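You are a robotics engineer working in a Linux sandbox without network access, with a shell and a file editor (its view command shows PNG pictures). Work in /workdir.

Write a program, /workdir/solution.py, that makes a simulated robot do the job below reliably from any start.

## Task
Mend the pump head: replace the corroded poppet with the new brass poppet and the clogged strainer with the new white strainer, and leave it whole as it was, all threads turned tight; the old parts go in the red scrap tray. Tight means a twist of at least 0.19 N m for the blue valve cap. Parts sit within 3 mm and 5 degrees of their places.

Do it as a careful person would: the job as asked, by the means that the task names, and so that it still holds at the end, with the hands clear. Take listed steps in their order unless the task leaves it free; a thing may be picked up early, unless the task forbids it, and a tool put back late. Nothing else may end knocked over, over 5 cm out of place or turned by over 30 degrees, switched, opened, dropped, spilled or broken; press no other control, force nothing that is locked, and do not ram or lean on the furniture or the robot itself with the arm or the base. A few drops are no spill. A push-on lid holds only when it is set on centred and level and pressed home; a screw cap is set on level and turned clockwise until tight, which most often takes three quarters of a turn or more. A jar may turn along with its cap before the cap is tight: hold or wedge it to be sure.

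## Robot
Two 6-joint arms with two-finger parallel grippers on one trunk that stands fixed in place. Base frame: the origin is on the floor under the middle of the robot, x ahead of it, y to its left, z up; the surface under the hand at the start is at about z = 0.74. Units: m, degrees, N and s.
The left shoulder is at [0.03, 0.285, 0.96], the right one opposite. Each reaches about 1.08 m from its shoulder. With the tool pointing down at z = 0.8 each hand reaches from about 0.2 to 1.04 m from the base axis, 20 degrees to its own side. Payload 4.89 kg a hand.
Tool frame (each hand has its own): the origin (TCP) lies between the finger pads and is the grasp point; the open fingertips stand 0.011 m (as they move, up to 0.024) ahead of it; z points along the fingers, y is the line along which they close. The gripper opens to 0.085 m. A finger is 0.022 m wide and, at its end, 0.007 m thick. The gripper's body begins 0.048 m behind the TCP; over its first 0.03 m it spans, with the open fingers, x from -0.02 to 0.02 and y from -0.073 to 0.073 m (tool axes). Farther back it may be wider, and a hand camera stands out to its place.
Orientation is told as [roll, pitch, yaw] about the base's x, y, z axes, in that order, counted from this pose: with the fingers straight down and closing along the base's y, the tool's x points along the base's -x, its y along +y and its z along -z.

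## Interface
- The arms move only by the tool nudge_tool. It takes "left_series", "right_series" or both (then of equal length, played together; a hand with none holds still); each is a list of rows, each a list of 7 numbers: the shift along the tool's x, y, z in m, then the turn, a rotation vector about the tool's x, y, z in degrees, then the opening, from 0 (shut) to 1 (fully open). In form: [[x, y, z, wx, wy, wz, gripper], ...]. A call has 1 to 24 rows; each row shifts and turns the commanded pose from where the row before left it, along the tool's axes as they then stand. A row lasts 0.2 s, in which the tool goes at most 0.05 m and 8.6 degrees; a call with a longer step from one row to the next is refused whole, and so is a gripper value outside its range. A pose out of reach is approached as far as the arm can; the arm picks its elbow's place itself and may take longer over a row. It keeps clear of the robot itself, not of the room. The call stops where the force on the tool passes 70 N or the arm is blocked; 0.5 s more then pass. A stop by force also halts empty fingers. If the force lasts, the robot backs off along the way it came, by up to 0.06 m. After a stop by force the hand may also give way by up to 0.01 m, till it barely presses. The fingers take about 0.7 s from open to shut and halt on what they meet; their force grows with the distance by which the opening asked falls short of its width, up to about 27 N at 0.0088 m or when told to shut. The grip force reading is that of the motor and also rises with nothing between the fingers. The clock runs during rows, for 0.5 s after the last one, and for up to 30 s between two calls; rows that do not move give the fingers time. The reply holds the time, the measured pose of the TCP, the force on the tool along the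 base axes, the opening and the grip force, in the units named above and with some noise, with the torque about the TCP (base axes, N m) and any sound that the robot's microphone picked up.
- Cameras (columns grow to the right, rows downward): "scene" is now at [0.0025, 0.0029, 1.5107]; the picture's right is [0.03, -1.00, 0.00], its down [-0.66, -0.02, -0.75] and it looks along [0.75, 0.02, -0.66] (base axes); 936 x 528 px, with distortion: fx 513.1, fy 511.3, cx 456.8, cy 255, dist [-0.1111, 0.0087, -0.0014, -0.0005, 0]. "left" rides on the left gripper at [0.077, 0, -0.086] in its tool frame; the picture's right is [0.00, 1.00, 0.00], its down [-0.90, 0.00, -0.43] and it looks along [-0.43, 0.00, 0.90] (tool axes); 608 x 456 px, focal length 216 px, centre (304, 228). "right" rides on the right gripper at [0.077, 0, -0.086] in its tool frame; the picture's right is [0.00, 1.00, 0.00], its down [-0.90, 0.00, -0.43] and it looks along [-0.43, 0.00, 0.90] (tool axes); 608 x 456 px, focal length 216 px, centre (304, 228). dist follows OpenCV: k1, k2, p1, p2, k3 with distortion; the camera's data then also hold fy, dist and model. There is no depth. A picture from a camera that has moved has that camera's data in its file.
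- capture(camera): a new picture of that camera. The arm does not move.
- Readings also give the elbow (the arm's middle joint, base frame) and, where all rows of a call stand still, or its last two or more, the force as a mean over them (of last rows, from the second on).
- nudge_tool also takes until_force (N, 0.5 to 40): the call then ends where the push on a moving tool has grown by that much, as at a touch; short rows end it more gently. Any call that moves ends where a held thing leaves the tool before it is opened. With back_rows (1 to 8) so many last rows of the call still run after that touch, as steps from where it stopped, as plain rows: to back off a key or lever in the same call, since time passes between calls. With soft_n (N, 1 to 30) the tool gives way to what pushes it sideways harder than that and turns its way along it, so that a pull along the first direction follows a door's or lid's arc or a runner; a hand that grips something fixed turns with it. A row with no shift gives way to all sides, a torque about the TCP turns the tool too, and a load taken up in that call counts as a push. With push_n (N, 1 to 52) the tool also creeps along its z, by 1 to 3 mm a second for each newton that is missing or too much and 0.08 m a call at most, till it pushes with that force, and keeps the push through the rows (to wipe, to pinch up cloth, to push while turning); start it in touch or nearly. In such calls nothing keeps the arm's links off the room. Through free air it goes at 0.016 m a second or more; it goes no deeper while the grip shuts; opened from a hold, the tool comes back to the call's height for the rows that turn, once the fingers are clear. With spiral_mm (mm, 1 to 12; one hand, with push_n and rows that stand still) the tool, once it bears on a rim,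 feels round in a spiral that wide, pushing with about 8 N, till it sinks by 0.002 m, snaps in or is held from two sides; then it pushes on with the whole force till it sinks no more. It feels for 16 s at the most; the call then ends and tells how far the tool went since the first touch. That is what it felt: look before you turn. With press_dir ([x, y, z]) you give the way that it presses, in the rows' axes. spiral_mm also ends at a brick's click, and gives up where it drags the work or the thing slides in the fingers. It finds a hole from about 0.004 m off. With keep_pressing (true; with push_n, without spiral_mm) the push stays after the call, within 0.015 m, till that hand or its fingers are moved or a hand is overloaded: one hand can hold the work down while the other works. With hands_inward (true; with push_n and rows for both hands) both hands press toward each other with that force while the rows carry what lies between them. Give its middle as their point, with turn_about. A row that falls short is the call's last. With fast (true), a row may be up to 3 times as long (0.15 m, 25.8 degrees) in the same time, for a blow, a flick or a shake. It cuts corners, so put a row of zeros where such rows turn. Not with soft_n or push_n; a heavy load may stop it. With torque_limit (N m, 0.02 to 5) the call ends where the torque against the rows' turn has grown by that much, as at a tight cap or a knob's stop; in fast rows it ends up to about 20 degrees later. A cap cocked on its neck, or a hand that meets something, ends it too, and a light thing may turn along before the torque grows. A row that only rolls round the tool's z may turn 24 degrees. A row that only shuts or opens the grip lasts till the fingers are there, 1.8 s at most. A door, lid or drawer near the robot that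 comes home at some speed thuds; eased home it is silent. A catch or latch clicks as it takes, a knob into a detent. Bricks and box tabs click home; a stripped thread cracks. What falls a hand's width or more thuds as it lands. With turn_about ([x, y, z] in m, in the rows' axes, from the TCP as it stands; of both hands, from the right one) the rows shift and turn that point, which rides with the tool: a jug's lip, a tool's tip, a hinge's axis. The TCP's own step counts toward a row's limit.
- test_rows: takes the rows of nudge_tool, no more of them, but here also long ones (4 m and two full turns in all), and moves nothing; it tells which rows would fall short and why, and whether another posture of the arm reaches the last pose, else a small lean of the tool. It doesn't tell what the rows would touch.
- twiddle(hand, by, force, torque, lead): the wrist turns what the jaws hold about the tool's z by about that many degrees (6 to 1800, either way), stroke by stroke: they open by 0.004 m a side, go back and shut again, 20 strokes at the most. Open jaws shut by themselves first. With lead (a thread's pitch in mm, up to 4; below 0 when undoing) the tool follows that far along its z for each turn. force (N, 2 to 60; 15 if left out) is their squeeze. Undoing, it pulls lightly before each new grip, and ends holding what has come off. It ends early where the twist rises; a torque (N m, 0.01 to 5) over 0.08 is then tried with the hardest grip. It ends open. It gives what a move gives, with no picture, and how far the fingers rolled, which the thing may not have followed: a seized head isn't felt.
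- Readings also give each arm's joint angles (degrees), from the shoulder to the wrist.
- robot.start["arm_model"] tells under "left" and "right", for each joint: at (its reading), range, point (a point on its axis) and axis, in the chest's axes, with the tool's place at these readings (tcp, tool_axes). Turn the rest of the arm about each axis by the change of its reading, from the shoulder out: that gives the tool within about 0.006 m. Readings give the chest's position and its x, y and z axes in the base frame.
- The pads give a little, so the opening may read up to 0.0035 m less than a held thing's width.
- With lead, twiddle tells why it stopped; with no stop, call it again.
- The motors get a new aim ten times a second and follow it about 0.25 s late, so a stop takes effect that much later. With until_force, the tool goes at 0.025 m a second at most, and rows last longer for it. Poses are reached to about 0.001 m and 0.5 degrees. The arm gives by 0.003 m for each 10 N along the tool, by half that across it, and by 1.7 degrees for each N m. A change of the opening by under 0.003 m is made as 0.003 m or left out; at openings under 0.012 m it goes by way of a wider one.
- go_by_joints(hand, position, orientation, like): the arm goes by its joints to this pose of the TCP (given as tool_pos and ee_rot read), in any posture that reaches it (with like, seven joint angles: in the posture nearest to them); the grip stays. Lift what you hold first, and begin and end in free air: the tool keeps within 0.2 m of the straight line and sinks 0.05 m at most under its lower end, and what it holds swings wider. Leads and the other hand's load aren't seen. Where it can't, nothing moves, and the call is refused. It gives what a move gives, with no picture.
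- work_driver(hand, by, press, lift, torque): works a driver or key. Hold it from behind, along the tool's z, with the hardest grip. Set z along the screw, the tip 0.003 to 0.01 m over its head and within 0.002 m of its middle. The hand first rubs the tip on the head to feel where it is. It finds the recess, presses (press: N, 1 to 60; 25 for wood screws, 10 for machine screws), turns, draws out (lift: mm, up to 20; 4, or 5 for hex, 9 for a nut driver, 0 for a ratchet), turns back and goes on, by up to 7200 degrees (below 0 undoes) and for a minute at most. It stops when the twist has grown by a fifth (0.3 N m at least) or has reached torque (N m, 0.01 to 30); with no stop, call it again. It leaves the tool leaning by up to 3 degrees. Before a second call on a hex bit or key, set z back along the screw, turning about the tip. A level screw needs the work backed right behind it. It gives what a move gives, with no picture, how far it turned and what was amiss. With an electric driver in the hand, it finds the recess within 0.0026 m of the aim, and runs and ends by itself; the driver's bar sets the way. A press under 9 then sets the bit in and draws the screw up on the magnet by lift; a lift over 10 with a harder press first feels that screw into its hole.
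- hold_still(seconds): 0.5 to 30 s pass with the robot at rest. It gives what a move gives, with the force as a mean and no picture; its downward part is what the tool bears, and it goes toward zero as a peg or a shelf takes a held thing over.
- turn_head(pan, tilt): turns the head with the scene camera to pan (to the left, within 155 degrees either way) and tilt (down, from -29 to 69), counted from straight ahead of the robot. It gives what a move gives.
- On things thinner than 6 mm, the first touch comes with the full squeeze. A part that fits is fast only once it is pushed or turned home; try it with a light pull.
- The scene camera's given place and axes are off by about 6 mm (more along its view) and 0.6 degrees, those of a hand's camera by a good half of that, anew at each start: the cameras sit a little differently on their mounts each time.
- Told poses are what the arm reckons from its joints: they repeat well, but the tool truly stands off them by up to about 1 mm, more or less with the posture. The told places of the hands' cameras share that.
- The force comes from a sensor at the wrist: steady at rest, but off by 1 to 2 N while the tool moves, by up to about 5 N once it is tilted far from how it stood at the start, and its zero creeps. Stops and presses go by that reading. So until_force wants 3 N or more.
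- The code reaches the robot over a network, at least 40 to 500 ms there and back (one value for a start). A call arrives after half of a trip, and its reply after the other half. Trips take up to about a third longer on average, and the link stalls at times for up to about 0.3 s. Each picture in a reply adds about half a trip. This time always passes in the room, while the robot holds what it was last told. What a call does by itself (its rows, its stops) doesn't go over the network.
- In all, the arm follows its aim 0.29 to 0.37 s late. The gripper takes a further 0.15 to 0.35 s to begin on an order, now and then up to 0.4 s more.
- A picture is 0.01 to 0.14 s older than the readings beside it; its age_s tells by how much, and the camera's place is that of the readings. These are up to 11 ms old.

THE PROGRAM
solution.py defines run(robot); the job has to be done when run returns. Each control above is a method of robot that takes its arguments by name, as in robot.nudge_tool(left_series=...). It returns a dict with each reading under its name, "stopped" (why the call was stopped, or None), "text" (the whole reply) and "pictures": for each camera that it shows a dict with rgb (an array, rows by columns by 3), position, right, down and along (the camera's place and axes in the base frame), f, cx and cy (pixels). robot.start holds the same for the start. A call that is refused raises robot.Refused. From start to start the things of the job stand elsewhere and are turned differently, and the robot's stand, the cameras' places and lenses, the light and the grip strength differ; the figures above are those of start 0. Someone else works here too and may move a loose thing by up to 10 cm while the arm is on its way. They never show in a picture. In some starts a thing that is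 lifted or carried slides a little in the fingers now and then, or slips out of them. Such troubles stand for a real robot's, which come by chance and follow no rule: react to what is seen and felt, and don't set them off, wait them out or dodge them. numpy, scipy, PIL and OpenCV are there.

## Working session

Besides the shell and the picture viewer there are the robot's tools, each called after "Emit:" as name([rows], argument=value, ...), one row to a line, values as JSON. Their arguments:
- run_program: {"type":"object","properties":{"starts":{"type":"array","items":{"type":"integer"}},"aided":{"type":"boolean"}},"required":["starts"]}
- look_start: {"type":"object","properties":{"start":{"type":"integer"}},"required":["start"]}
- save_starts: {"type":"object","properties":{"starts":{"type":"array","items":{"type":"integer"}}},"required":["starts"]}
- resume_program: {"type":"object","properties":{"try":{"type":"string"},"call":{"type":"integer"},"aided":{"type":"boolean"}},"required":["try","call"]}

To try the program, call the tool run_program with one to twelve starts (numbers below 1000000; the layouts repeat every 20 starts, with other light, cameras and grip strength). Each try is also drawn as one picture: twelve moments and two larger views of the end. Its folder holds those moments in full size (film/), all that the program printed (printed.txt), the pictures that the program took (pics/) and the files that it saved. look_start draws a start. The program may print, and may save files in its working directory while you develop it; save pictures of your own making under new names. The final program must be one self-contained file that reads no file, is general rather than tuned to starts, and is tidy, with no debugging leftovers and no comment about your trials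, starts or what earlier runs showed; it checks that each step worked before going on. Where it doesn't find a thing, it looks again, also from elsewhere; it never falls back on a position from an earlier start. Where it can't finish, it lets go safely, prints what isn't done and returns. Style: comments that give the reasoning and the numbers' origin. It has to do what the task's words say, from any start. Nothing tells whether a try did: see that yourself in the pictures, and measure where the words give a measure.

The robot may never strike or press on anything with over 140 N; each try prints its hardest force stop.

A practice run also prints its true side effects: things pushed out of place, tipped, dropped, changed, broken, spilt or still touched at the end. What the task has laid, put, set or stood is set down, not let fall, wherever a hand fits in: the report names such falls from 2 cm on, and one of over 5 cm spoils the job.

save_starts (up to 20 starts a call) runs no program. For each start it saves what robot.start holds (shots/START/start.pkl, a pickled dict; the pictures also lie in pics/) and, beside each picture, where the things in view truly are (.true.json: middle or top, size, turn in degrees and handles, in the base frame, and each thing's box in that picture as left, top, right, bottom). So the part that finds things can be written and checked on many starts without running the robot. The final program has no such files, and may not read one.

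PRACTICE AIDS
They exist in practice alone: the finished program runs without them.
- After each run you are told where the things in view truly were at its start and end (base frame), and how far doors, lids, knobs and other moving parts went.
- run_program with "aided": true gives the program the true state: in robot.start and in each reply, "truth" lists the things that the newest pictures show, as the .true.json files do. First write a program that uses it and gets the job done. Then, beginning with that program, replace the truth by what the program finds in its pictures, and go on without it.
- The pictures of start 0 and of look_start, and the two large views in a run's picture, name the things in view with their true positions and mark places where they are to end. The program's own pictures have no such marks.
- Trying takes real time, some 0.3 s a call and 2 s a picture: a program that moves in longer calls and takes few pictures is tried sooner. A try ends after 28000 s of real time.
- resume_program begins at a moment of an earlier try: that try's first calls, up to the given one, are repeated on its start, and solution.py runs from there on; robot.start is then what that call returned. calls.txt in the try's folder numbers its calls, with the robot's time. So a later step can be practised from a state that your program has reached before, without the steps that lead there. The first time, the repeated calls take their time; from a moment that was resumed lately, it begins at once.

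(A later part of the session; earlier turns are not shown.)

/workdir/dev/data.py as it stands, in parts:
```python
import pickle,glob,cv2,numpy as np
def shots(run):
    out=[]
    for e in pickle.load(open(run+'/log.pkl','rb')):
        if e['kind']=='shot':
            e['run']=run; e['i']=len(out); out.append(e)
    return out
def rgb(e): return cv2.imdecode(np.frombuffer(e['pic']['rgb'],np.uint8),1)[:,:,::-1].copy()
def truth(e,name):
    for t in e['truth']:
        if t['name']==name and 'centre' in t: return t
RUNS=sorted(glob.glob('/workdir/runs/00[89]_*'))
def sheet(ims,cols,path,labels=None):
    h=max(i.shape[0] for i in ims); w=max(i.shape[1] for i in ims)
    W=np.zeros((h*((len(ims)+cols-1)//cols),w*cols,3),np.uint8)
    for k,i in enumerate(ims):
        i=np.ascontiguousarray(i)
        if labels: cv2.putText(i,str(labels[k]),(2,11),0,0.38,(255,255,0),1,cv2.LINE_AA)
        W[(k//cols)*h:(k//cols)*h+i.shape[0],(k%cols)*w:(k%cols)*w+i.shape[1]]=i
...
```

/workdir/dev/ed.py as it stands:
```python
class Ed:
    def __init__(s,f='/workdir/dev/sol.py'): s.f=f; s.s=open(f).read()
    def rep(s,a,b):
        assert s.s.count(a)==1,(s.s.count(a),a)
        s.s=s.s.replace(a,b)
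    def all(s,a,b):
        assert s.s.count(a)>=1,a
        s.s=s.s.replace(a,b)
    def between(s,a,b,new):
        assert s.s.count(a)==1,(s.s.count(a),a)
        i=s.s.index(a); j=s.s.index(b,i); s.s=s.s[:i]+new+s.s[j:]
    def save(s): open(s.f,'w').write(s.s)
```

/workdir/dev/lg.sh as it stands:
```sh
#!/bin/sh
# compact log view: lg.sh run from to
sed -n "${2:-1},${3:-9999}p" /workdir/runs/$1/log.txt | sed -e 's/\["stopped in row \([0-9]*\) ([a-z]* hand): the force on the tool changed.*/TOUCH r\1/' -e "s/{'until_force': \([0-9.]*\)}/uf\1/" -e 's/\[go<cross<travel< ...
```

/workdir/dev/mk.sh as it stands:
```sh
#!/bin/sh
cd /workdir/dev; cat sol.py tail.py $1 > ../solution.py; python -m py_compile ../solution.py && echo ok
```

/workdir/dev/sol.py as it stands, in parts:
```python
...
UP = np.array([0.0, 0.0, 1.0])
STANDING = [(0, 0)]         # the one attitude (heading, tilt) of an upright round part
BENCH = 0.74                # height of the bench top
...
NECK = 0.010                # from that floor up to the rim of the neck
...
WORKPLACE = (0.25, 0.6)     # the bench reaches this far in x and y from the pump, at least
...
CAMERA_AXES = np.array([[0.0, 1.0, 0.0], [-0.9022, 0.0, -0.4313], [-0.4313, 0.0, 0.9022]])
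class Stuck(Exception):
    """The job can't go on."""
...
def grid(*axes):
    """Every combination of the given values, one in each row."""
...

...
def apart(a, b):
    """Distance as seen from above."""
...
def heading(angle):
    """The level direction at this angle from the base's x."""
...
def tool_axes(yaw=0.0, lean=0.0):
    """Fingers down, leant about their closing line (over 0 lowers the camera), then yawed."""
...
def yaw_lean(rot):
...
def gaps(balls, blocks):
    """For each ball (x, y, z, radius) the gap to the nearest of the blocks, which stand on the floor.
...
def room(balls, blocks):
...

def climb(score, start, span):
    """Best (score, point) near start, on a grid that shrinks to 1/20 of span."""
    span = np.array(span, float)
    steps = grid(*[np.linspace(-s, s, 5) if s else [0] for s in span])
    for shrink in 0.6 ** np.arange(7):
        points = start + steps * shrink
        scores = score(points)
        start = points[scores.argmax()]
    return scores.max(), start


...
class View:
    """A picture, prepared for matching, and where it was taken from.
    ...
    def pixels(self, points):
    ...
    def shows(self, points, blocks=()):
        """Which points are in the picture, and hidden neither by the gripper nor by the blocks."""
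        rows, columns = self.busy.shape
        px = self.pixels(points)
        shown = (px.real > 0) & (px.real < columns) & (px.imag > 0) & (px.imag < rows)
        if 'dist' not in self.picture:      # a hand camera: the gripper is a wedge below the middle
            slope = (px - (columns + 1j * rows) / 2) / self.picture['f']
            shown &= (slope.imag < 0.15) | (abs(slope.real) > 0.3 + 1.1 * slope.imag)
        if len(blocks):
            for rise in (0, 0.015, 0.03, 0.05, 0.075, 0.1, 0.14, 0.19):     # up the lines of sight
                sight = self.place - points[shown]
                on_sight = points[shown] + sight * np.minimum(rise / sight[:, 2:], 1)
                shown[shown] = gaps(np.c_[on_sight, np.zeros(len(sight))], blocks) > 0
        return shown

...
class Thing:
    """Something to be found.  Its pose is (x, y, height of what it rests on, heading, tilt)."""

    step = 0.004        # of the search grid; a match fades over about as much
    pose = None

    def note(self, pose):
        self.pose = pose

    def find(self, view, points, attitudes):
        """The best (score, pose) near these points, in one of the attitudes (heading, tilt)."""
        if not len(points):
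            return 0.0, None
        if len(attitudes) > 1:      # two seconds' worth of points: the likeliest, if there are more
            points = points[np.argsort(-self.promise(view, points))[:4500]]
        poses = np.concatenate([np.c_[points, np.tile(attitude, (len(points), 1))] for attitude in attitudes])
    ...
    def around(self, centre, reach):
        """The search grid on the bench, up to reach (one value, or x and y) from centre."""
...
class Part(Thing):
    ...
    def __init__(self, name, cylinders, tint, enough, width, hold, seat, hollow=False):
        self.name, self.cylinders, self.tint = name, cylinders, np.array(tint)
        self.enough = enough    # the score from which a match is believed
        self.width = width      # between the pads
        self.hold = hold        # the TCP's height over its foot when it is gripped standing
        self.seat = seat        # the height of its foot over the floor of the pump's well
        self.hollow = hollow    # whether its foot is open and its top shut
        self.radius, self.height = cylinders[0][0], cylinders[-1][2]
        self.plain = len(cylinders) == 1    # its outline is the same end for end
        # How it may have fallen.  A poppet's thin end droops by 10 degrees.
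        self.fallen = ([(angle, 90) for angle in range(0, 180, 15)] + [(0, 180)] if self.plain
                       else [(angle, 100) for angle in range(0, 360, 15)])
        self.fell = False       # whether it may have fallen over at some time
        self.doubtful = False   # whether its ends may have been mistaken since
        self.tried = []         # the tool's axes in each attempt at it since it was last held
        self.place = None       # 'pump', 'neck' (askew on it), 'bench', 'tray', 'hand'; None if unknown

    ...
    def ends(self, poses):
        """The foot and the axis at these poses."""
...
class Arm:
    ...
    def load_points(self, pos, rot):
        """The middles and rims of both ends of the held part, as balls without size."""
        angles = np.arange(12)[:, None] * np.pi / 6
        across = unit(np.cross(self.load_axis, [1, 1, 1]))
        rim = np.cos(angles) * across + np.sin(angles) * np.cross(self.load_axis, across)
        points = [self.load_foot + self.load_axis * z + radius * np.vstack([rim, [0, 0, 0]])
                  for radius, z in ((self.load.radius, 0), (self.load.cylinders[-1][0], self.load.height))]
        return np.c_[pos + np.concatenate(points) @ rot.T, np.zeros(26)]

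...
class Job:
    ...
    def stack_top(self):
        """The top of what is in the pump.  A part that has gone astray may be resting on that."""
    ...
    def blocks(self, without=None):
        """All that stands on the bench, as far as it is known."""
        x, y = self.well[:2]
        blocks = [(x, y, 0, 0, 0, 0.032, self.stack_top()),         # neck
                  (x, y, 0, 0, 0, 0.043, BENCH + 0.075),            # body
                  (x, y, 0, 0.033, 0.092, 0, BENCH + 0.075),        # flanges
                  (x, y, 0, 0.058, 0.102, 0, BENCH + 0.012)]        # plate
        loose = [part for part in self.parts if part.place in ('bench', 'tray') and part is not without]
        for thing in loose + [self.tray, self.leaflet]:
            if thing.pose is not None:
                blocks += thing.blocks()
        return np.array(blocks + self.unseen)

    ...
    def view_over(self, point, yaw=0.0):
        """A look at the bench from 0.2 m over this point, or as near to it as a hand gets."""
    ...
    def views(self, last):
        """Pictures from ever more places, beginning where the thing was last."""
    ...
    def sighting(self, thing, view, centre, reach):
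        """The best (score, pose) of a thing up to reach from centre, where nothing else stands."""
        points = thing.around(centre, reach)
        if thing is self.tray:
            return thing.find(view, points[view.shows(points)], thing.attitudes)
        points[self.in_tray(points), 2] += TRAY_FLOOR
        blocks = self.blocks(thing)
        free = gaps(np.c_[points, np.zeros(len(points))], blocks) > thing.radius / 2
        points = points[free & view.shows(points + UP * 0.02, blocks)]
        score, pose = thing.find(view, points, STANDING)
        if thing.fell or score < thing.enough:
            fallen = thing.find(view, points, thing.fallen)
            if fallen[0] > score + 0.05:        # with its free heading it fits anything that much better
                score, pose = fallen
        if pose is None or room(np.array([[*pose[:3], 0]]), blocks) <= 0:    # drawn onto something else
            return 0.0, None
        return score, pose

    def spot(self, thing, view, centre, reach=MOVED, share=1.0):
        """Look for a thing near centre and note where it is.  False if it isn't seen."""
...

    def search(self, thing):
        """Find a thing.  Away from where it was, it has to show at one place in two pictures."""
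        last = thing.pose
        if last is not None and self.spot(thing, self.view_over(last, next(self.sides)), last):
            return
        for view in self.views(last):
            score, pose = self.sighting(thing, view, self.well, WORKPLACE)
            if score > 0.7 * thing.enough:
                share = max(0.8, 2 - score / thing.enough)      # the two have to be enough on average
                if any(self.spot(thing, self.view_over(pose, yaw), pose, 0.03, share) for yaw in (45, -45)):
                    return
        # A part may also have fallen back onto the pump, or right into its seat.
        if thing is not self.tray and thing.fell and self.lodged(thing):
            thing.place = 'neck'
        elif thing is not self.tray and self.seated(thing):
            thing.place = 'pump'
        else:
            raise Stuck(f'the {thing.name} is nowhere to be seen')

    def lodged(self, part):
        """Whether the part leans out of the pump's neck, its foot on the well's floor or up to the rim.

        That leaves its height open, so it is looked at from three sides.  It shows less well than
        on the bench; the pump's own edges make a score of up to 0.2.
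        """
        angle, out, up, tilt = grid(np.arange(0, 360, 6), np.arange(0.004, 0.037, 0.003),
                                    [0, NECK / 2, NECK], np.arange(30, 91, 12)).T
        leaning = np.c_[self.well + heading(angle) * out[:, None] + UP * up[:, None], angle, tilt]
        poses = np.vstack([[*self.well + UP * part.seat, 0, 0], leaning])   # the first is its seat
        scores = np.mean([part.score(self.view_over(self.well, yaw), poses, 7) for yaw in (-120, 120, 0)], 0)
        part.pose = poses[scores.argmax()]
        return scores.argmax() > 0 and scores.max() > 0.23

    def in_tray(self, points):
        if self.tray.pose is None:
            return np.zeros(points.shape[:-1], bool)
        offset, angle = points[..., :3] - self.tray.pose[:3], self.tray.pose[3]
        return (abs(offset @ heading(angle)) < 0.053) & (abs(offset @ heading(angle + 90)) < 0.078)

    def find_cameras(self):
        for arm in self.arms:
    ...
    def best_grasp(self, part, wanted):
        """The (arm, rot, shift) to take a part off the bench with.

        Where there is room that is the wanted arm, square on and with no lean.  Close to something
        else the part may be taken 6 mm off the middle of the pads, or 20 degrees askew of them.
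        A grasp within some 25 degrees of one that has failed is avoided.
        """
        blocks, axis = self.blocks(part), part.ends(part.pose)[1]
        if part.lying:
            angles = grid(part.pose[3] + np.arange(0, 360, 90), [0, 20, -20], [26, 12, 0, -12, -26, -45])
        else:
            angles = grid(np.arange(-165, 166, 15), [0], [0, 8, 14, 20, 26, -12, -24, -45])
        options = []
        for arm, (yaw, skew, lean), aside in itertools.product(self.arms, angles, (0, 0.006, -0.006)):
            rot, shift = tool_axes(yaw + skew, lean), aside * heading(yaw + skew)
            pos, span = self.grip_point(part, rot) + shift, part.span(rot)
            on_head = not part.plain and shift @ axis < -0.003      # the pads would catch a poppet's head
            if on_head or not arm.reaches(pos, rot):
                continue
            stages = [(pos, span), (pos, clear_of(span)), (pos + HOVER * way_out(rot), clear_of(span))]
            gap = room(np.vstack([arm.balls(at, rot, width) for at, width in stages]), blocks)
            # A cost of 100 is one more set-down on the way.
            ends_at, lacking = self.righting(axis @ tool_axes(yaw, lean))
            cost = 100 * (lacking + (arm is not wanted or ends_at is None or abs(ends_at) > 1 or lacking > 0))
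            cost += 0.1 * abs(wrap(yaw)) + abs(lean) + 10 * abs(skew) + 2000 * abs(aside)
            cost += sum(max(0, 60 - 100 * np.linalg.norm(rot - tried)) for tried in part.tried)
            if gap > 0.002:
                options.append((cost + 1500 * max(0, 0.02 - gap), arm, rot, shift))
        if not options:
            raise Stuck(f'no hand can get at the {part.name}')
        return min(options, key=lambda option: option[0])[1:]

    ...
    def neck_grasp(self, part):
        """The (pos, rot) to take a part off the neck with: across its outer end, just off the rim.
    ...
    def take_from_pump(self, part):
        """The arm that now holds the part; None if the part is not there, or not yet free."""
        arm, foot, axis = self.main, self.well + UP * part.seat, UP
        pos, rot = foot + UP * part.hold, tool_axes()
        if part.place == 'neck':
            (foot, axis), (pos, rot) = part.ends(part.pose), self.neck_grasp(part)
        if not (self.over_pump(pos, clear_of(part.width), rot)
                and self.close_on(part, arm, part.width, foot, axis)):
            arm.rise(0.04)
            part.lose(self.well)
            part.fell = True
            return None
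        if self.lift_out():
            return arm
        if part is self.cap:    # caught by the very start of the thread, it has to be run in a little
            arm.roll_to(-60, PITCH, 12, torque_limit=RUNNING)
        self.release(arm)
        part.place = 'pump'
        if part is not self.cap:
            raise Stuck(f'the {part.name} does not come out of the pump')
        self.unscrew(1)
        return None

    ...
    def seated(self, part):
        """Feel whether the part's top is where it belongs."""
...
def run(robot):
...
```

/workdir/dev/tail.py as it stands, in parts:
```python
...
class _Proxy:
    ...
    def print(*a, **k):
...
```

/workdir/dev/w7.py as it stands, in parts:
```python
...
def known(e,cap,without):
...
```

View /workdir/dev/lodged.png

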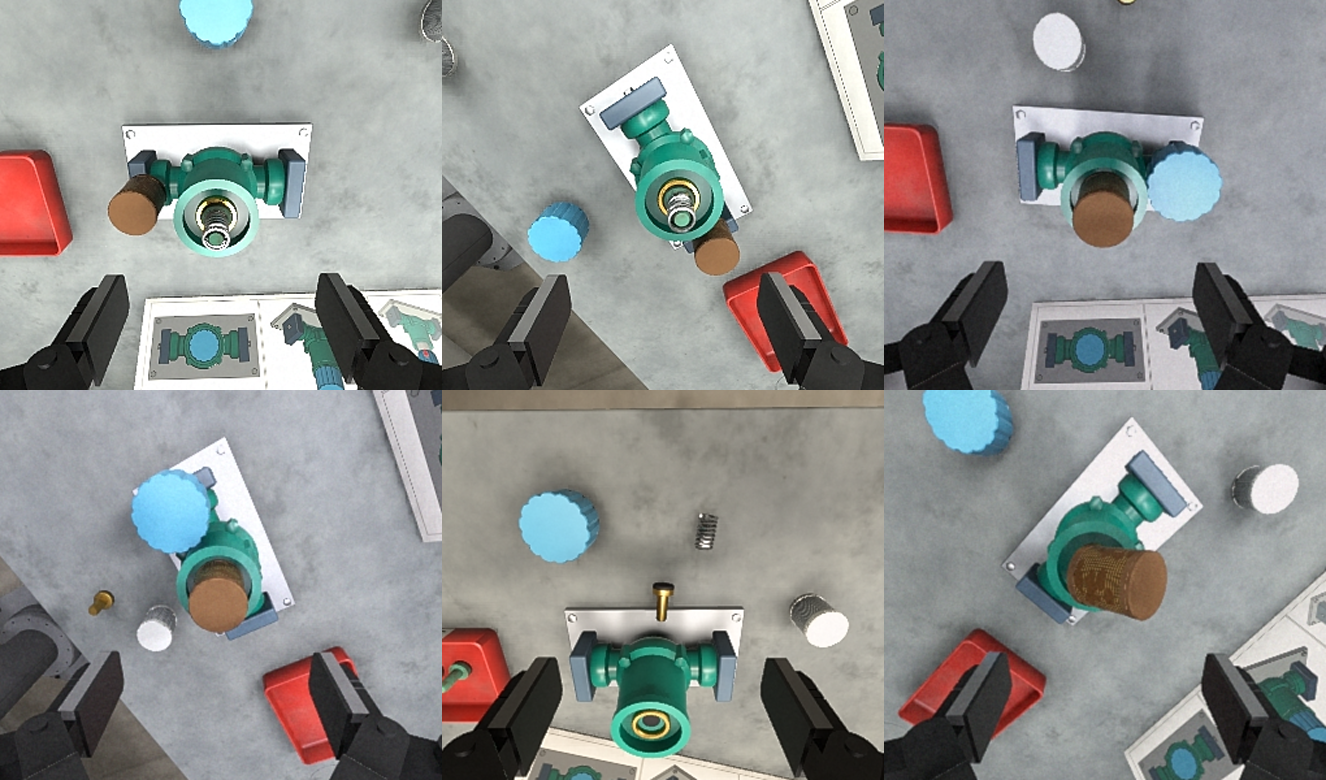

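```bash
cd /workdir/dev; cp sol.py sol_v5a.py; python - <<'E'
from ed import Ed
e=Ed()
e.rep('''def climb(score, start, span):''','''def dots(points):
    """The points as balls without size."""
    return np.c_[points, np.zeros(len(points))]


def climb(score, start, span):''')
e.rep("gaps(np.c_[on_sight, np.zeros(len(sight))], blocks)","gaps(dots(on_sight), blocks)")
e.rep("""        \"\"\"The middles and rims of both ends of the held part, as balls without size.\"\"\"""","""        \"\"\"The middles and rims of both ends of the held part, as dots.\"\"\"""")
e.rep("return np.c_[pos + np.concatenate(points) @ rot.T, np.zeros(26)]","return dots(pos + np.concatenate(points) @ rot.T)")
e.rep("""    pose = None

    def note(self, pose):""","""    pose = None
    fell = False        # whether it may have fallen at some time

    def note(self, pose):""")
e.rep("""        self.fell = False       # whether it may have fallen over at some time
        self.doubtful = False   # whether its ends may have been mistaken since
""","""        self.doubtful = False   # whether its ends may have been mistaken after a fall
""")
e.between('''        """All that stands on the bench, as far as it is known."""''',"        loose = [part",'''        """All that stands on the bench, as far as it is known.  The first two are ledges."""
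        x, y = self.well[:2]
        blocks = [(x, y, 0, 0.058, 0.102, 0, BENCH + 0.01),         # plate
                  (x, y, 0, 0.033, 0.092, 0, BENCH + 0.062),        # flanges
                  (x, y, 0, 0, 0, 0.043, BENCH + 0.075),            # body
                  (x, y, 0, 0, 0, 0.032, self.stack_top())]         # neck
''')
e.between("        blocks = self.blocks(thing)\n        free =","        score, pose = thing.find(view, points, STANDING)",'''        blocks = self.blocks(thing)
        if thing.fell:
            for ledge in blocks[:2]:
                points[gaps(dots(points), ledge[None]) == 0, 2] = ledge[-1]
        inside = UP * 0.015     # a height that every part reaches, standing or lying
        free = gaps(dots(points + inside), blocks) > thing.radius / 2
        points = points[free & view.shows(points + UP * 0.02, blocks)]
''')
e.rep("if pose is None or room(np.array([[*pose[:3], 0]]), blocks) <= 0:    # drawn onto something else","if pose is None or room(dots([pose[:3] + inside]), blocks) == 0:    # drawn onto something else")
e.between("    def search(self, thing):","    def in_tray(self",'''    def search(self, thing):
        """Find a thing, wherever it has got to.

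        A part that fell may be back on the pump.  There it shows less well, so where it is seen
        nowhere else, a score over the 0.2 that the pump's own edges make is worth three attempts.
        """
        astray = thing.fell and thing.place is None
        score, pose = self.sight_on_neck(thing) if astray else (0.0, None)
        if score < thing.enough and self.search_bench(thing):
            return
        if score > 0.23 and len(thing.tried) < 3:
            thing.place, thing.pose = 'neck' if pose[4] else 'pump', pose
        elif astray and self.seated(thing):
            thing.place = 'pump'
        else:
            raise Stuck(f'the {thing.name} is nowhere to be seen')

    def search_bench(self, thing):
        """Away from where it was, a thing has to show at one place in two pictures."""
        last = thing.pose
        if last is not None and self.spot(thing, self.view_over(last, next(self.sides)), last):
            return True
        for view in self.views(last):
            score, pose = self.sighting(thing, view, self.well, WORKPLACE)
            if score > 0.7 * thing.enough:
                share = max(0.8, 2 - score / thing.enough)      # the two have to be enough on average
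                if any(self.spot(thing, self.view_over(pose, yaw), pose, 0.03, share) for yaw in (45, -45)):
                    return True
        return False

    def sight_on_neck(self, part):
        """The best (score, pose) of a part in its seat, or leaning out of the pump's neck.

        Its foot may be anywhere from the well's floor up to the rim, so it takes three looks.
        """
        angle, out, up, tilt = grid(np.arange(0, 360, 6), np.arange(0.004, 0.037, 0.003),
                                    [0, NECK / 2, NECK], np.arange(30, 91, 12)).T
        leaning = np.c_[self.well + heading(angle) * out[:, None] + UP * up[:, None], angle, tilt]
        poses = np.vstack([[*self.well + UP * part.seat, 0, 0], leaning])
        scores = np.mean([part.score(self.view_over(self.well, yaw), poses, 7) for yaw in (-120, 120, 0)], 0)
        return scores.max(), poses[scores.argmax()]

''')
e.rep("""        else the part may be taken 6 mm off the middle of the pads, or 20 degrees askew of them.
        A grasp within some 25 degrees of one that has failed is avoided.
""","""        else the part may be taken 6 mm off the middle of the pads, 20 degrees askew of them, or
        from just above the pump's plate.  Grasps within some 25 degrees of a failed one are avoided.
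""")
e.rep("""        options = []
        for arm, (yaw, skew, lean), aside in itertools.product(self.arms, angles, (0, 0.006, -0.006)):
            rot, shift = tool_axes(yaw + skew, lean), aside * heading(yaw + skew)
""","""        options, shifts = [], [(0, 0), (0.006, 0), (-0.006, 0), (0, 0.012)]
        for arm, (yaw, skew, lean), (aside, up) in itertools.product(self.arms, angles, shifts):
            rot, shift = tool_axes(yaw + skew, lean), aside * heading(yaw + skew) + up * UP
""")
e.rep("10 * abs(skew) + 2000 * abs(aside)\n","10 * abs(skew) + 2000 * abs(aside) + 30000 * up\n")
e.rep("""            (foot, axis), (pos, rot) = part.ends(part.pose), self.neck_grasp(part)
""","""            (foot, axis), (pos, rot) = part.ends(part.pose), self.neck_grasp(part)
        part.tried.append(rot)
""")
e.save()
E
cat > fp.py <<'E'
# false scores on the pump's ledges and neck, over logged pictures
import sys,glob,pickle,importlib.util,numpy as np
from data import *
from multiprocessing import Pool
spec=importlib.util.spec_from_file_location('sol','/workdir/dev/sol.py'); S=importlib.util.module_from_spec(spec); spec.loader.exec_module(S)
class R: start=pickle.load(open(glob.glob('/workdir/shots/*/start.pkl')[0],'rb'))
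NAMES={'valve cap':'blue valve cap','spring':'valve spring'}
def one(run):
    job=S.Job(R); out=[]; sh=shots(run)
    job.well=np.array([*truth(sh[6],'blue valve cap')['centre'][:2],0.852]) if truth(sh[6],'blue valve cap') else None
    if job.well is None: return []
    sh=[e for e in sh[14:] if e['pose'] is not None and S.apart(e['pose'][0],job.well)<0.2]
    for e in sh[::max(1,len(sh)//6)][:6]:
        pos,rot=e['pose']; v=S.View(dict(e['pic'],rgb=rgb(e)),pos+rot@e['mount'],S.CAMERA_AXES@rot.T)
        for p in job.parts: 
            t=truth(e,NAMES.get(p.name,p.name)); p.place='pump' if t and t['centre'][2]>0.85 else None; p.fell=False
        for p in job.parts:
            t=truth(e,NAMES.get(p.name,p.name))
            if p.place or t and S.apart(np.array(t['centre']),job.well)<0.16: continue
            p.fell=True
            for x,k in (((0.056,0.1),'ledge'),):
                sc,pose=job.sighting(p,v,job.well,x)
                if pose is not None: out.append((p.name,sc/p.enough,(pose[:3]-job.well*[1,1,0]).round(3).tolist(),int(pose[4]),run[-11:],e['i']))
            p.fell=False
    return out
if __name__=='__main__':
    res=sum(Pool(4).map(one,sorted(glob.glob('/workdir/runs/029_*')+glob.glob('/workdir/runs/032_*'))),[])
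    for n in sorted({r[0] for r in res}):
        r=sorted([x for x in res if x[0]==n],key=lambda x:-x[1]); print(n,len(r),'median %.2f'%r[len(r)//2][1])
        for x in r[:4]: print('    %.2f'%x[1],*x[2:])
E
nproc; OMP_NUM_THREADS=1 timeout 560 python fp.py
```

```text
2
brass poppet 48 median 0.40
    0.79 [-0.029, 0.084, 0.802] 100 032_start21 21
    0.78 [0.02, -0.05, 0.802] 100 032_start15 45
    0.72 [0.003, -0.063, 0.802] 100 032_start15 40
    0.64 [0.037, 0.038, 0.802] 0 032_start18 18
clogged strainer 84 median 0.17
    0.42 [0.013, 0.086, 0.802] 90 029_start11 75
    0.39 [-0.045, 0.099, 0.75] 90 032_start21 21
    0.39 [-0.01, 0.088, 0.802] 90 /029_start4 42
    0.34 [-0.042, -0.103, 0.75] 90 /029_start7 30
corroded poppet 94 median 0.39
    0.92 [0.021, -0.042, 0.802] 100 /029_start7 24
    0.83 [0.057, 0.035, 0.75] 100 /029_start5 16
    0.78 [0.05, 0.025, 0.75] 100 032_start22 14
    0.74 [0.022, -0.044, 0.802] 100 032_start15 14
spring 69 median 0.84
    1.17 [0.026, 0.071, 0.802] 0 032_start22 275
    1.07 [0.041, 0.104, 0.75] 0 032_start15 29
    1.04 [-0.04, 0.086, 0.75] 90 032_start23 33
    1.03 [0.042, 0.106, 0.75] 0 032_start22 360
valve cap 53 median 0.58
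    0.88 [-0.019, -0.069, 0.802] 90 /029_start6 15
    0.85 [-0.018, 0.063, 0.802] 90 /029_start6 16
    0.84 [0.002, 0.063, 0.802] 90 032_start20 18
    0.81 [-0.014, 0.085, 0.802] 90 /029_start6 21
white strainer 82 median 0.70
    1.05 [-0.041, 0.103, 0.75] 90 032_start21 30
    0.98 [-0.031, -0.092, 0.802] 90 /029_start1 17
    0.97 [-0.043, 0.101, 0.75] 90 /029_start9 24
    0.97 [-0.042, 0.101, 0.75] 90 /029_start9 19
```

```bash
cd /workdir/dev; python - <<'E'
from ed import Ed
e=Ed()
e.between('''        """All that stands on the bench, as far as it is known.  The first two are ledges."""''',"        loose = [part",'''        """All that stands on the bench, as far as it is known."""
        x, y = self.well[:2]
        blocks = [(x, y, 0, 0, 0, 0.032, self.stack_top()),         # neck
                  (x, y, 0, 0, 0, 0.043, BENCH + 0.075),            # body
                  (x, y, 0, 0.033, 0.092, 0, BENCH + FLANGE),       # flanges
                  (x, y, 0, 0.058, 0.102, 0, BENCH + 0.01)]         # plate
''')
e.rep("""TRAY_FLOOR = 0.004          # over the bench
""","""FLANGE = 0.062              # from the bench to the tops of the pump's two flanges
TRAY_FLOOR = 0.004          # over the bench
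""")
e.rep("""        blocks = self.blocks(thing)
        if thing.fell:
            for ledge in blocks[:2]:
                points[gaps(dots(points), ledge[None]) == 0, 2] = ledge[-1]
""","""        if thing.pose is not None and thing.pose[2] == BENCH + FLANGE:
            points[apart(points, thing.pose) < 0.01, 2] += FLANGE
        blocks = self.blocks(thing)
""")
e.rep("self.sight_on_neck(thing) if astray","self.sight_on_pump(thing) if astray")
e.rep("""            thing.place, thing.pose = 'neck' if pose[4] else 'pump', pose
""","""            thing.pose = pose
            thing.place = 'bench' if pose[2] < self.well[2] else 'neck' if pose[4] else 'pump'
""")
e.between("    def sight_on_neck(self, part):","        scores = np.mean([part.score",'''    def sight_on_pump(self, part):
        """The best (score, pose) of a part in its seat, leaning out of the neck, or on a flange.

        That leaves its height open, so it takes looks from three sides.
        """
        angle, out, up, tilt = grid(np.arange(0, 360, 6), np.arange(0.004, 0.037, 0.003),
                                    [0, NECK / 2, NECK], np.arange(30, 91, 12)).T
        leaning = np.c_[self.well + heading(angle) * out[:, None] + UP * up[:, None], angle, tilt]
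        poses = np.vstack([[*self.well + UP * part.seat, 0, 0], leaning])
        if part.radius > 0.015:     # only a wide part stays standing there
            ledge = grid(self.well[0] + np.arange(-0.021, 0.022, 0.003),
                         self.well[1] + np.outer([1, -1], np.arange(0.05, 0.093, 0.003)), [BENCH + FLANGE], 0, 0)
            poses = np.vstack([poses, ledge])
''')
e.save()
E
cat > fp2.py <<'E'
# three-view scores on the pump, over logged pictures
import sys,glob,pickle,importlib.util,numpy as np
from data import *
from multiprocessing import Pool
spec=importlib.util.spec_from_file_location('sol','/workdir/dev/sol.py'); S=importlib.util.module_from_spec(spec); spec.loader.exec_module(S)
class R: start=pickle.load(open(glob.glob('/workdir/shots/*/start.pkl')[0],'rb'))
NAMES={'valve cap':'blue valve cap','spring':'valve spring'}
def one(run):
    job=S.Job(R); out=[]; sh=shots(run)
    c=[truth(e,'blue valve cap') for e in sh[6:12] if truth(e,'blue valve cap')]
    if not c: return []
    job.well=np.array([*c[0]['centre'][:2],0.852])
    sh=[e for e in sh if 'lodged' in e['tag'] or 'sight_on_pump' in e['tag']][:6]
    for k in range(0,len(sh),3):
        vs=[S.View(dict(e['pic'],rgb=rgb(e)),e['pose'][0]+e['pose'][1]@e['mount'],S.CAMERA_AXES@e['pose'][1].T) for e in sh[k:k+3]]
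        there={p.name:np.array(t['centre'])-job.well for p in job.parts for e in sh[k:k+3] for t in [truth(e,NAMES.get(p.name,p.name))] if t and t['centre'][2]>0.8}
        for p in job.parts:
            it=iter(vs); job.view_over=lambda *a:next(it)
            sc,pose=job.sight_on_pump(p); f,a=p.ends(pose)
            out.append((p.name,p.name in there,sc,(f+a*p.height/2-job.well).round(3).tolist(),int(pose[4]),there[p.name].round(3).tolist() if p.name in there else [n[:5] for n in there],run[-11:]))
    return out
if __name__=='__main__':
    res=sum(Pool(2).map(one,sorted(glob.glob('/workdir/runs/02[89]_*')+glob.glob('/workdir/runs/032_*'))),[])
    for n in sorted({r[0] for r in res}):
        for tr in (False,True):
            r=sorted([x for x in res if x[0]==n and x[1]==tr],key=lambda x:-x[2]); print(n,tr,len(r),[round(float(x[2]),2) for x in r])
            for x in r[:2] if not tr else [x for x in r if np.hypot(*x[5][:2])>0.004]: print('    %.2f'%x[2],*x[3:])
E
OMP_NUM_THREADS=1 timeout 560 python fp2.py
```

```text
brass poppet False 22 [0.33, 0.32, 0.32, 0.27, 0.26, 0.26, 0.22, 0.22, 0.21, 0.2, 0.19, 0.18, 0.18, 0.18, 0.17, 0.17, 0.17, 0.17, 0.16, 0.13, 0.02, 0.01]
    0.33 [0.0, 0.0, 0.02] 0 ['sprin', 'corro'] /029_start8
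    0.32 [0.0, 0.0, 0.02] 0 ['sprin', 'corro'] /028_start7
brass poppet True 0 []
clogged strainer False 13 [0.14, 0.13, 0.13, 0.13, 0.12, 0.12, 0.12, 0.11, 0.11, 0.11, 0.1, 0.04, 0.03]
    0.14 [-0.004, -0.0, 0.03] 30 ['sprin', 'corro'] /029_start8
    0.13 [0.007, 0.0, 0.02] 90 ['corro'] /028_start8
clogged strainer True 9 [0.83, 0.77, 0.75, 0.75, 0.75, 0.75, 0.62, 0.61, 0.6]
    0.62 [0.0, -0.068, -0.026] 0 [0.002, -0.069, -0.027] 032_start15
    0.60 [-0.005, 0.015, 0.04] 54 [-0.004, 0.014, 0.04] /029_start3
corroded poppet False 12 [0.21, 0.2, 0.2, 0.11, 0.09, 0.08, 0.08, 0.07, 0.07, 0.07, 0.02, 0.02]
    0.21 [-0.007, 0.0, 0.023] 30 [] 029_start11
    0.20 [0.003, -0.006, 0.023] 30 [] 028_start11
corroded poppet True 10 [0.41, 0.37, 0.31, 0.3, 0.2, 0.18, 0.18, 0.18, 0.16, 0.1]
    0.41 [0.013, 0.0, 0.021] 54 [0.013, 0.0, 0.021] /028_start8
    0.31 [0.013, 0.0, 0.016] 90 [0.015, 0.0, 0.015] /028_start8
    0.30 [0.002, -0.01, 0.023] 30 [0.0, -0.006, 0.014] 028_start11
spring False 15 [0.25, 0.25, 0.22, 0.12, 0.11, 0.1, 0.1, 0.1, 0.09, 0.09, 0.08, 0.07, 0.07, 0.07, 0.06]
    0.25 [-0.004, 0.001, 0.018] 42 [] 029_start11
    0.25 [-0.004, 0.001, 0.018] 42 [] 029_start11
spring True 7 [0.38, 0.37, 0.35, 0.35, 0.3, 0.3, 0.08]
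    0.30 [-0.02, -0.015, 0.022] 54 [-0.02, -0.013, 0.022] /029_start4
valve cap False 18 [0.2, 0.19, 0.19, 0.19, 0.18, 0.17, 0.17, 0.16, 0.16, 0.15, 0.15, 0.15, 0.15, 0.15, 0.14, 0.14, 0.14, 0.14]
    0.20 [0.0, -0.004, 0.035] 30 ['sprin', 'corro'] /029_start8
    0.19 [0.003, -0.006, 0.035] 30 ['clogg', 'sprin', 'corro'] 032_start15
valve cap True 4 [0.84, 0.74, 0.53, 0.52]
    0.53 [-0.009, 0.062, -0.025] 0 [-0.009, 0.064, -0.026] 032_start22
    0.52 [-0.009, 0.062, -0.025] 0 [-0.009, 0.064, -0.026] 032_start22
white strainer False 22 [0.33, 0.32, 0.32, 0.3, 0.3, 0.3, 0.29, 0.29, 0.28, 0.28, 0.27, 0.27, 0.25, 0.25, 0.23, 0.23, 0.22, 0.22, 0.22, 0.17, 0.17, 0.12]
    0.33 [-0.013, 0.001, 0.03] 30 ['sprin', 'corro'] /029_start1
    0.32 [-0.01, -0.002, 0.03] 30 ['sprin', 'corro'] /029_start4
white strainer True 0 []
```

```bash
cd /workdir/dev; python - <<'E'
from ed import Ed
e=Ed()
e.rep("thing.pose[2] == BENCH + FLANGE:","thing.pose[2] > BENCH + FLANGE / 2:     # it was seen on a flange")
e.save()
E
for s in 15 17 18 22; do echo $s; grep "note_slip" ../runs/032_start$s/log.txt | tail -1 | cut -c1-80; done; tail -2 ../runs/032_start17/calls.txt
python res.py 032_start17 "p=job.new_poppet; p.lose(p.pose); p.fell=True; job.spring.pose=np.array([0.701,0.052,BENCH,0,90]); job.carry(p,'pump')" > r1.py; ./mk.sh r1.py
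```

```text
15
187 463.4 r x4 [0.8496, -0.0875, 0.9488] [0.0, 0.2, -0.6] F[0.4, 0.4, 0.1] Tz -0
17
153 358.4 r x4 [0.7246, 0.0111, 0.8836] [-0.4, -0.1, -76.4] F[-0.4, -0.2, -0.9] 
18
99 222.6 r x4 [0.844, -0.0952, 0.9958] [-0.4, 0.0, 0.0] F[-0.2, 0.1, -0.3] Tz -0
22
84 207.7 l x4 [0.8847, 0.2495, 0.9291] [-0.2, 0.1, -0.1] F[0.7, -0.3, 0.0] Tz -0
158 374.8 s nudge_tool
159 379.9 s nudge_tool
ok
```

Emit:
resume_program(try="032_start17", call=155, aided=true)

```text
start 17: the program ran to its end; ended at 2184 s after 519 calls; force stops 0; side effects: none; picture: runs/033_start17/film.png
truly, at the start (base frame, m): brass poppet middle [0.735, 0.02, 0.76], turned 34.0 degrees; white strainer middle [0.79, 0.172, 0.763], turned -16.0 degrees; blue valve cap middle [0.84, 0.0, 0.881], turned -90.0 degrees; red scrap tray top [0.87, -0.27, 0.744], turned -90.0 degrees; red scrap tray middle [0.87, -0.27, 0.757], turned -90.0 degrees
truly, at the end (base frame, m): brass poppet middle [0.774, 0.009, 0.754], turned 77.0 degrees; valve spring middle [0.701, 0.052, 0.749], turned -96.0 degrees; white strainer middle [0.79, 0.172, 0.763], turned -16.0 degrees; blue valve cap middle [0.691, -0.079, 0.764], turned -11.0 degrees; corroded poppet middle [0.867, -0.241, 0.764], turned -178.0 degrees; clogged strainer middle [0.868, -0.286, 0.767], turned -90.0 degrees; red scrap tray top [0.87, -0.27, 0.744], turned -90.0 degrees
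STUCK the brass poppet could not be brought to the pump
calls 519 cpu 620
```

```bash
cd /workdir/dev; W=150 ./lg.sh 033_start17 1 75 | grep -v "park\|view_over\| 0\.    \] err" | head -50;  grep -c close_on ../runs/033_start17/log.txt; grep "find brass" ../runs/033_start17/log.txt | grep "100\. " | awk '{printf "%s ",$4}'
```

```text
     find brass poppet 0.34 [  0.7739   0.0011   0.74   172.48   100.    ] err [-0.1 -7.9] tilt 81 cpu 2.4
     find brass poppet 0.40 [  0.7731   0.0091   0.74     1.1088 100.    ] err [-0.9  0.1] tilt 81 cpu 4.4
     find brass poppet 0.34 [  0.7737   0.003    0.74   176.5283 100.    ] err [-0.3 -6. ] tilt 81 cpu 0.5
     find brass poppet 0.33 [  0.774   -0.0013   0.74   174.1578 100.    ] err [ -0.  -10.3] tilt 81 cpu 0.4
     find brass poppet 0.37 [  0.7805   0.0213   0.74    91.5702 100.    ] err [ 6.5 12.3] tilt 81 cpu 3.2
     find brass poppet 0.35 [  0.7736   0.0028   0.74   176.8208 100.    ] err [-0.4 -6.2] tilt 81 cpu 0.5
     find brass poppet 0.35 [  0.7743   0.017    0.74   178.9843 100.    ] err [0.3 8. ] tilt 81 cpu 0.3
     find brass poppet 0.33 [  0.7786   0.0235   0.74    87.0259 100.    ] err [ 4.6 14.5] tilt 81 cpu 2.7
     find brass poppet 0.36 [  0.7732   0.003    0.74   176.8755 100.    ] err [-0.8 -6. ] tilt 81 cpu 0.4
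     find brass poppet 0.36 [  0.7798   0.0217   0.74    91.7978 100.    ] err [ 5.8 12.7] tilt 81 cpu 0.4
31 0.0 SHOT#13 scene [head_view<views<search_bench<search<carry]
     find brass poppet 0.41 [  0.787   -0.0028   0.74    -3.5098 100.    ] err [ 13.  -11.8] tilt 81 cpu 4.8
     find brass poppet 0.39 [  0.775    0.004    0.74   177.1187 100.    ] err [ 1. -5.] tilt 81 cpu 0.4
34 478.7 r x10 [0.76, 0.0039, 0.8269] [0.1, -26.0, -2.7] F[0.0, -0.4, 0.3] Tz 0.03 op 0.0363  [T<take_from_bench<carry] 
35 0.0 SHOT#15 right [take_from_bench<carry]
     find brass poppet 0.46 [  0.7753   0.0093   0.74    -2.7667 100.    ] err [1.3 0.3] tilt 81 cpu 2.0
36 488.2 r x24 [0.77, 0.0077, 0.8421] [0.0, 20.3, 157.2] F[-0.8, 0.4, 0.0] Tz 0.0 op 0.0363  [T<take_from_bench<carry] 
37 490.0 r x5 [0.771, 0.0083, 0.8384] [0.0, 25.9, 177.4] F[-0.4, 0.1, 0.2] Tz -0.01 op 0.0363  [T<take_from_bench<carry] 
38 0.0 SHOT#16 right [take_from_bench<carry]
     find brass poppet 0.29 [  0.7804  -0.0067   0.74   265.337  100.    ] err [  6.4 -15.7] tilt 81 cpu 0.9
0
0.34 0.40 0.34 0.33 0.37 0.35 0.35 0.33 0.36 0.36 0.41 0.39 0.46 0.29 0.34 0.42 0.36 0.36 0.37 0.36 0.34 0.34 0.35 0.37 0.42 0.41 0.45 0.36 0.33 0.41 0.36 0.34 0.36 0.35 0.34 0.33 0.39 0.34 0.41 0.40 0.44 0.12 0.33 0.41 0.35 0.34 0.36 0.35 0.37 0.35 0.40 0.34 0.41 0.40 0.45 0.35 0.33 0.41 0.36 0.39 0.37 0.35 0.35 0.33 0.41 0.36 0.41 0.41 0.51 0.11 0.33 0.42 0.35 0.38 0.37 0.36 0.37 0.32 0.35 0.35 0.40 0.40 0.43 0.35 0.33 0.39 0.35 0.33 0.37 0.35 0.37 0.34 0.36 0.35 0.41 0.39 0.34 0.22 0.24 0.38 0.36 0.37 0.44 0.37 0.48 0.10 0.34 0.41 0.34 0.39 0.38 0.35 0.38 0.36 0.39 0.37 0.36 0.38 0.34 0.35 0.35 0.41 0.40 0.47 0.34 0.34 0.41 0.35 0.38 0.35 0.34 0.38 0.33 0.42 0.34 0.41 0.41 0.56 0.12 0.33 0.39 0.36 0.37 0.34 0.35 0.35 0.34 0.34 0.36 0.40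 0.41 0.50 0.33 0.34 0.38 0.35 0.40 0.36 0.36 0.38 0.34 0.36 0.36 0.41 0.42 0.40 0.33 0.39 0.36 0.37 0.36 0.36 0.37 0.35 0.33 0.37 0.40 0.39 0.34 0.22 0.26 0.39 0.36 0.37 0.45 0.36 0.46 0.14 
```

```bash
cd /workdir/dev; cat > fp3.py <<'E'
import sys,glob,pickle,importlib.util,numpy as np
from data import *
spec=importlib.util.spec_from_file_location('sol','/workdir/dev/sol.py'); S=importlib.util.module_from_spec(spec); spec.loader.exec_module(S)
np.set_printoptions(precision=3,suppress=True)
class R: start=pickle.load(open(glob.glob('/workdir/shots/*/start.pkl')[0],'rb'))
job=S.Job(R); job.well=np.array([0.84,0,0.852]); p=job.new_poppet
sh=shots('/workdir/runs/033_start17'); ims=[]
for e in sh[3:17]:
    if e['pose'] is None: continue
    pos,rot=e['pose']; v=S.View(dict(e['pic'],rgb=rgb(e)),pos+rot@e['mount'],S.CAMERA_AXES@rot.T)
    pts=p.around([0.774,0.009],0.024); pts=pts[pts[:,0]<0.779]
    o=[p.find(v,pts,[(a,t) for a in range(0,360,15)]) for t in (100,80)]
    print(e['i'],np.round(S.yaw_lean(rot)),*[f"{s:.2f} {q[[0,1,3]]}" for s,q in o])
    c=v.pixels(np.array([0.774,0.009,0.754])); x,y=int(c.real),int(c.imag)
    ims.append(cv2.resize(np.pad(rgb(e),((40,40),(40,40),(0,0)))[y:y+80,x:x+80],None,fx=2.5,fy=2.5,interpolation=cv2.INTER_CUBIC))
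sheet(ims,7,'/workdir/dev/lodged.png')
E
python fp3.py
```

```text
3 [30. -0.] 0.34 [  0.774   0.001 172.119] 0.36 [ 0.777  0.023 90.543]
4 [70. -0.] 0.40 [0.773 0.009 0.953] 0.34 [ 0.779  0.021 93.589]
5 [45. -0.] 0.34 [  0.774   0.001 171.741] 0.32 [ 0.777  0.022 88.24 ]
6 [-45.  -0.] 0.38 [ 0.779  0.021 86.076] 0.38 [  0.779  -0.005 261.469]
7 [-70.  -0.] 0.37 [ 0.781  0.021 91.924] 0.33 [  0.78   -0.005 260.847]
8 [45. -0.] 0.35 [  0.774   0.003 176.848] 0.39 [ 0.777  0.022 90.242]
9 [-45.  -0.] 0.35 [  0.774   0.017 178.632] 0.34 [  0.78   -0.005 259.741]
10 [ 0. -0.] 0.33 [ 0.779  0.023 87.154] 0.31 [ 0.773  0.024 78.216]
11 [45. -0.] 0.35 [  0.773   0.001 171.764] 0.37 [ 0.777  0.022 90.533]
12 [-45.  -0.] 0.36 [ 0.78   0.022 91.3  ] 0.35 [  0.779  -0.005 260.078]
14 [45.  0.] 0.39 [  0.775   0.004 177.219] 0.36 [ 0.763  0.003 -3.141]
15 [-3. 26.] 0.46 [ 0.775  0.009 -2.746] 0.64 [ 0.775  0.009 -4.335]
16 [177. -26.] 0.35 [  0.759   0.017 266.554] 0.45 [ 0.775  0.009 -4.047]
```

View /workdir/dev/lodged.png

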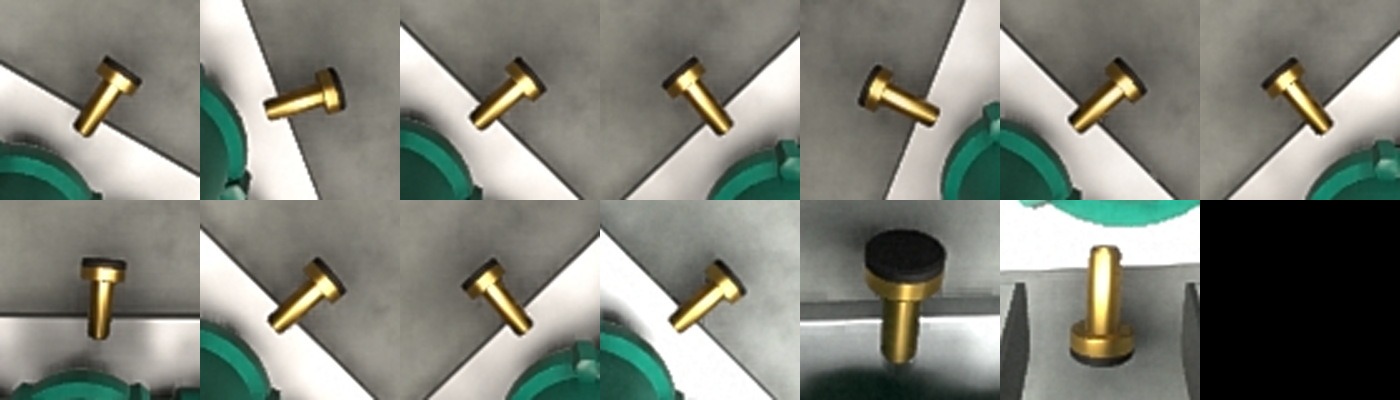

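```bash
cd /workdir; ls; ls dev; wc -l dev/sol.py dev/sol_v4.py solution.py; cat dev/mk.sh; cat dev/res.py
```

```text
__pycache__
dev
pics
runs
shots
solution.py
start0
b1.py
b2.py
b3.py
b4.py
b5.py
b6.py
c1.py
cal.pkl
cal.py
common.py
crop.py
data.py
e1.py
e2.py
e3.py
e4.py
e5.py
e6.py
ed.py
fp.py
fp2.py
fp3.py
g1.py
g2.py
g3.py
g4.py
g5.py
g6.py
geo.py
inj.py
inj2.py
lg.sh
lib.py
lod.py
lodged.png
mk.sh
mont.py
mounts.pkl
mounts2.pkl
neg.pkl
off.py
pk.py
proto.py
r0.pkl
r1.pkl
r1.py
res.py
slides.py
sm.py
sol.py
sol_v1.py
sol_v2.py
sol_v3.py
sol_v4.py
sol_v5a.py
spr2.pkl
spring.pkl
st.py
t1.py
t2.py
t3.py
t4.py
t4r.py
t5.py
t6.py
t7.py
t8.py
t9.py
tail.py
tip.py
u1.py
u2.py
u3.py
v1.py
v2.py
vis.py
w1.py
w2.py
w3.py
w4.py
w5.py
w6.py
w7.py
w8.py
  1358 dev/sol.py
  1284 dev/sol_v4.py
  1445 solution.py
  4087 total
#!/bin/sh
cd /workdir/dev; cat sol.py tail.py $1 > ../solution.py; python -m py_compile ../solution.py && echo ok
# res.py run 'python statements' : builds an experiment that goes on from the end of that run with the job's state rebuilt
import sys,pickle,re,glob,numpy as np
run=sys.argv[1]
L=pickle.load(open(f'/workdir/runs/{run}/log.pkl','rb'))
start=pickle.load(open(glob.glob('/workdir/shots/*/start.pkl')[0],'rb'))
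mount={c:[e for e in L if e['kind']=='shot' and e['cam']==c][-1]['mount'].tolist() for c in ('left','right')}
txt=open(f'/workdir/runs/{run}/log.txt').read()
def pose(name): return [float(x) for x in re.findall(r'find '+name+r' [\d.]+ \[([^\]]*)\]',txt)[-1].split()]
truth={}
for e in L:
    if e['kind']=='shot':
        for t in e['truth']:
            if 'centre' in t: truth[t['name']]=list(t['centre'])
tray=truth['red scrap tray']
feel=[e for e in L if e['kind']=='move' and 'measure_pump' in e['tag']+'measure_pump' and 'feel_down' in e['tag']][0]
print(f'''
def _experiment(robot):
    robot.start=dict(robot.start,arm_model={ {k:{'point':[list(map(float,v['point'][0]))]} for k,v in start['arm_model'].items() if k in ('left','right')} })
    job=Job(robot); mount={mount}; truth={truth}
    for arm in job.arms: arm.camera=np.array(mount[arm.name]); arm.gap=min(FULL,arm.read('opening'))
    job.main=[a for a in job.arms if a.name=={feel['hand']!r}][0]
    job.well=np.array({feel['reply'][feel['hand']+'_tool_pos'][:2]}+[0.852]); job.leaflet.pose=np.array({pose('leaflet')}); job.tray.pose=np.array({pose('scrap tray')})
    for part in job.parts:
        c=np.array(truth.get(_NAMES.get(part.name,part.name),[*job.well[:2],1]))
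        part.pose=np.array([*c[:2],BENCH,0,0]); part.place='pump' if c[2]>0.85 else 'tray' if job.in_tray(part.pose) else 'bench'
    try:
        {sys.argv[2]}
        print('ALL DONE')
    except Stuck as s: print('STUCK',s)
    job.withdraw()
''')
```

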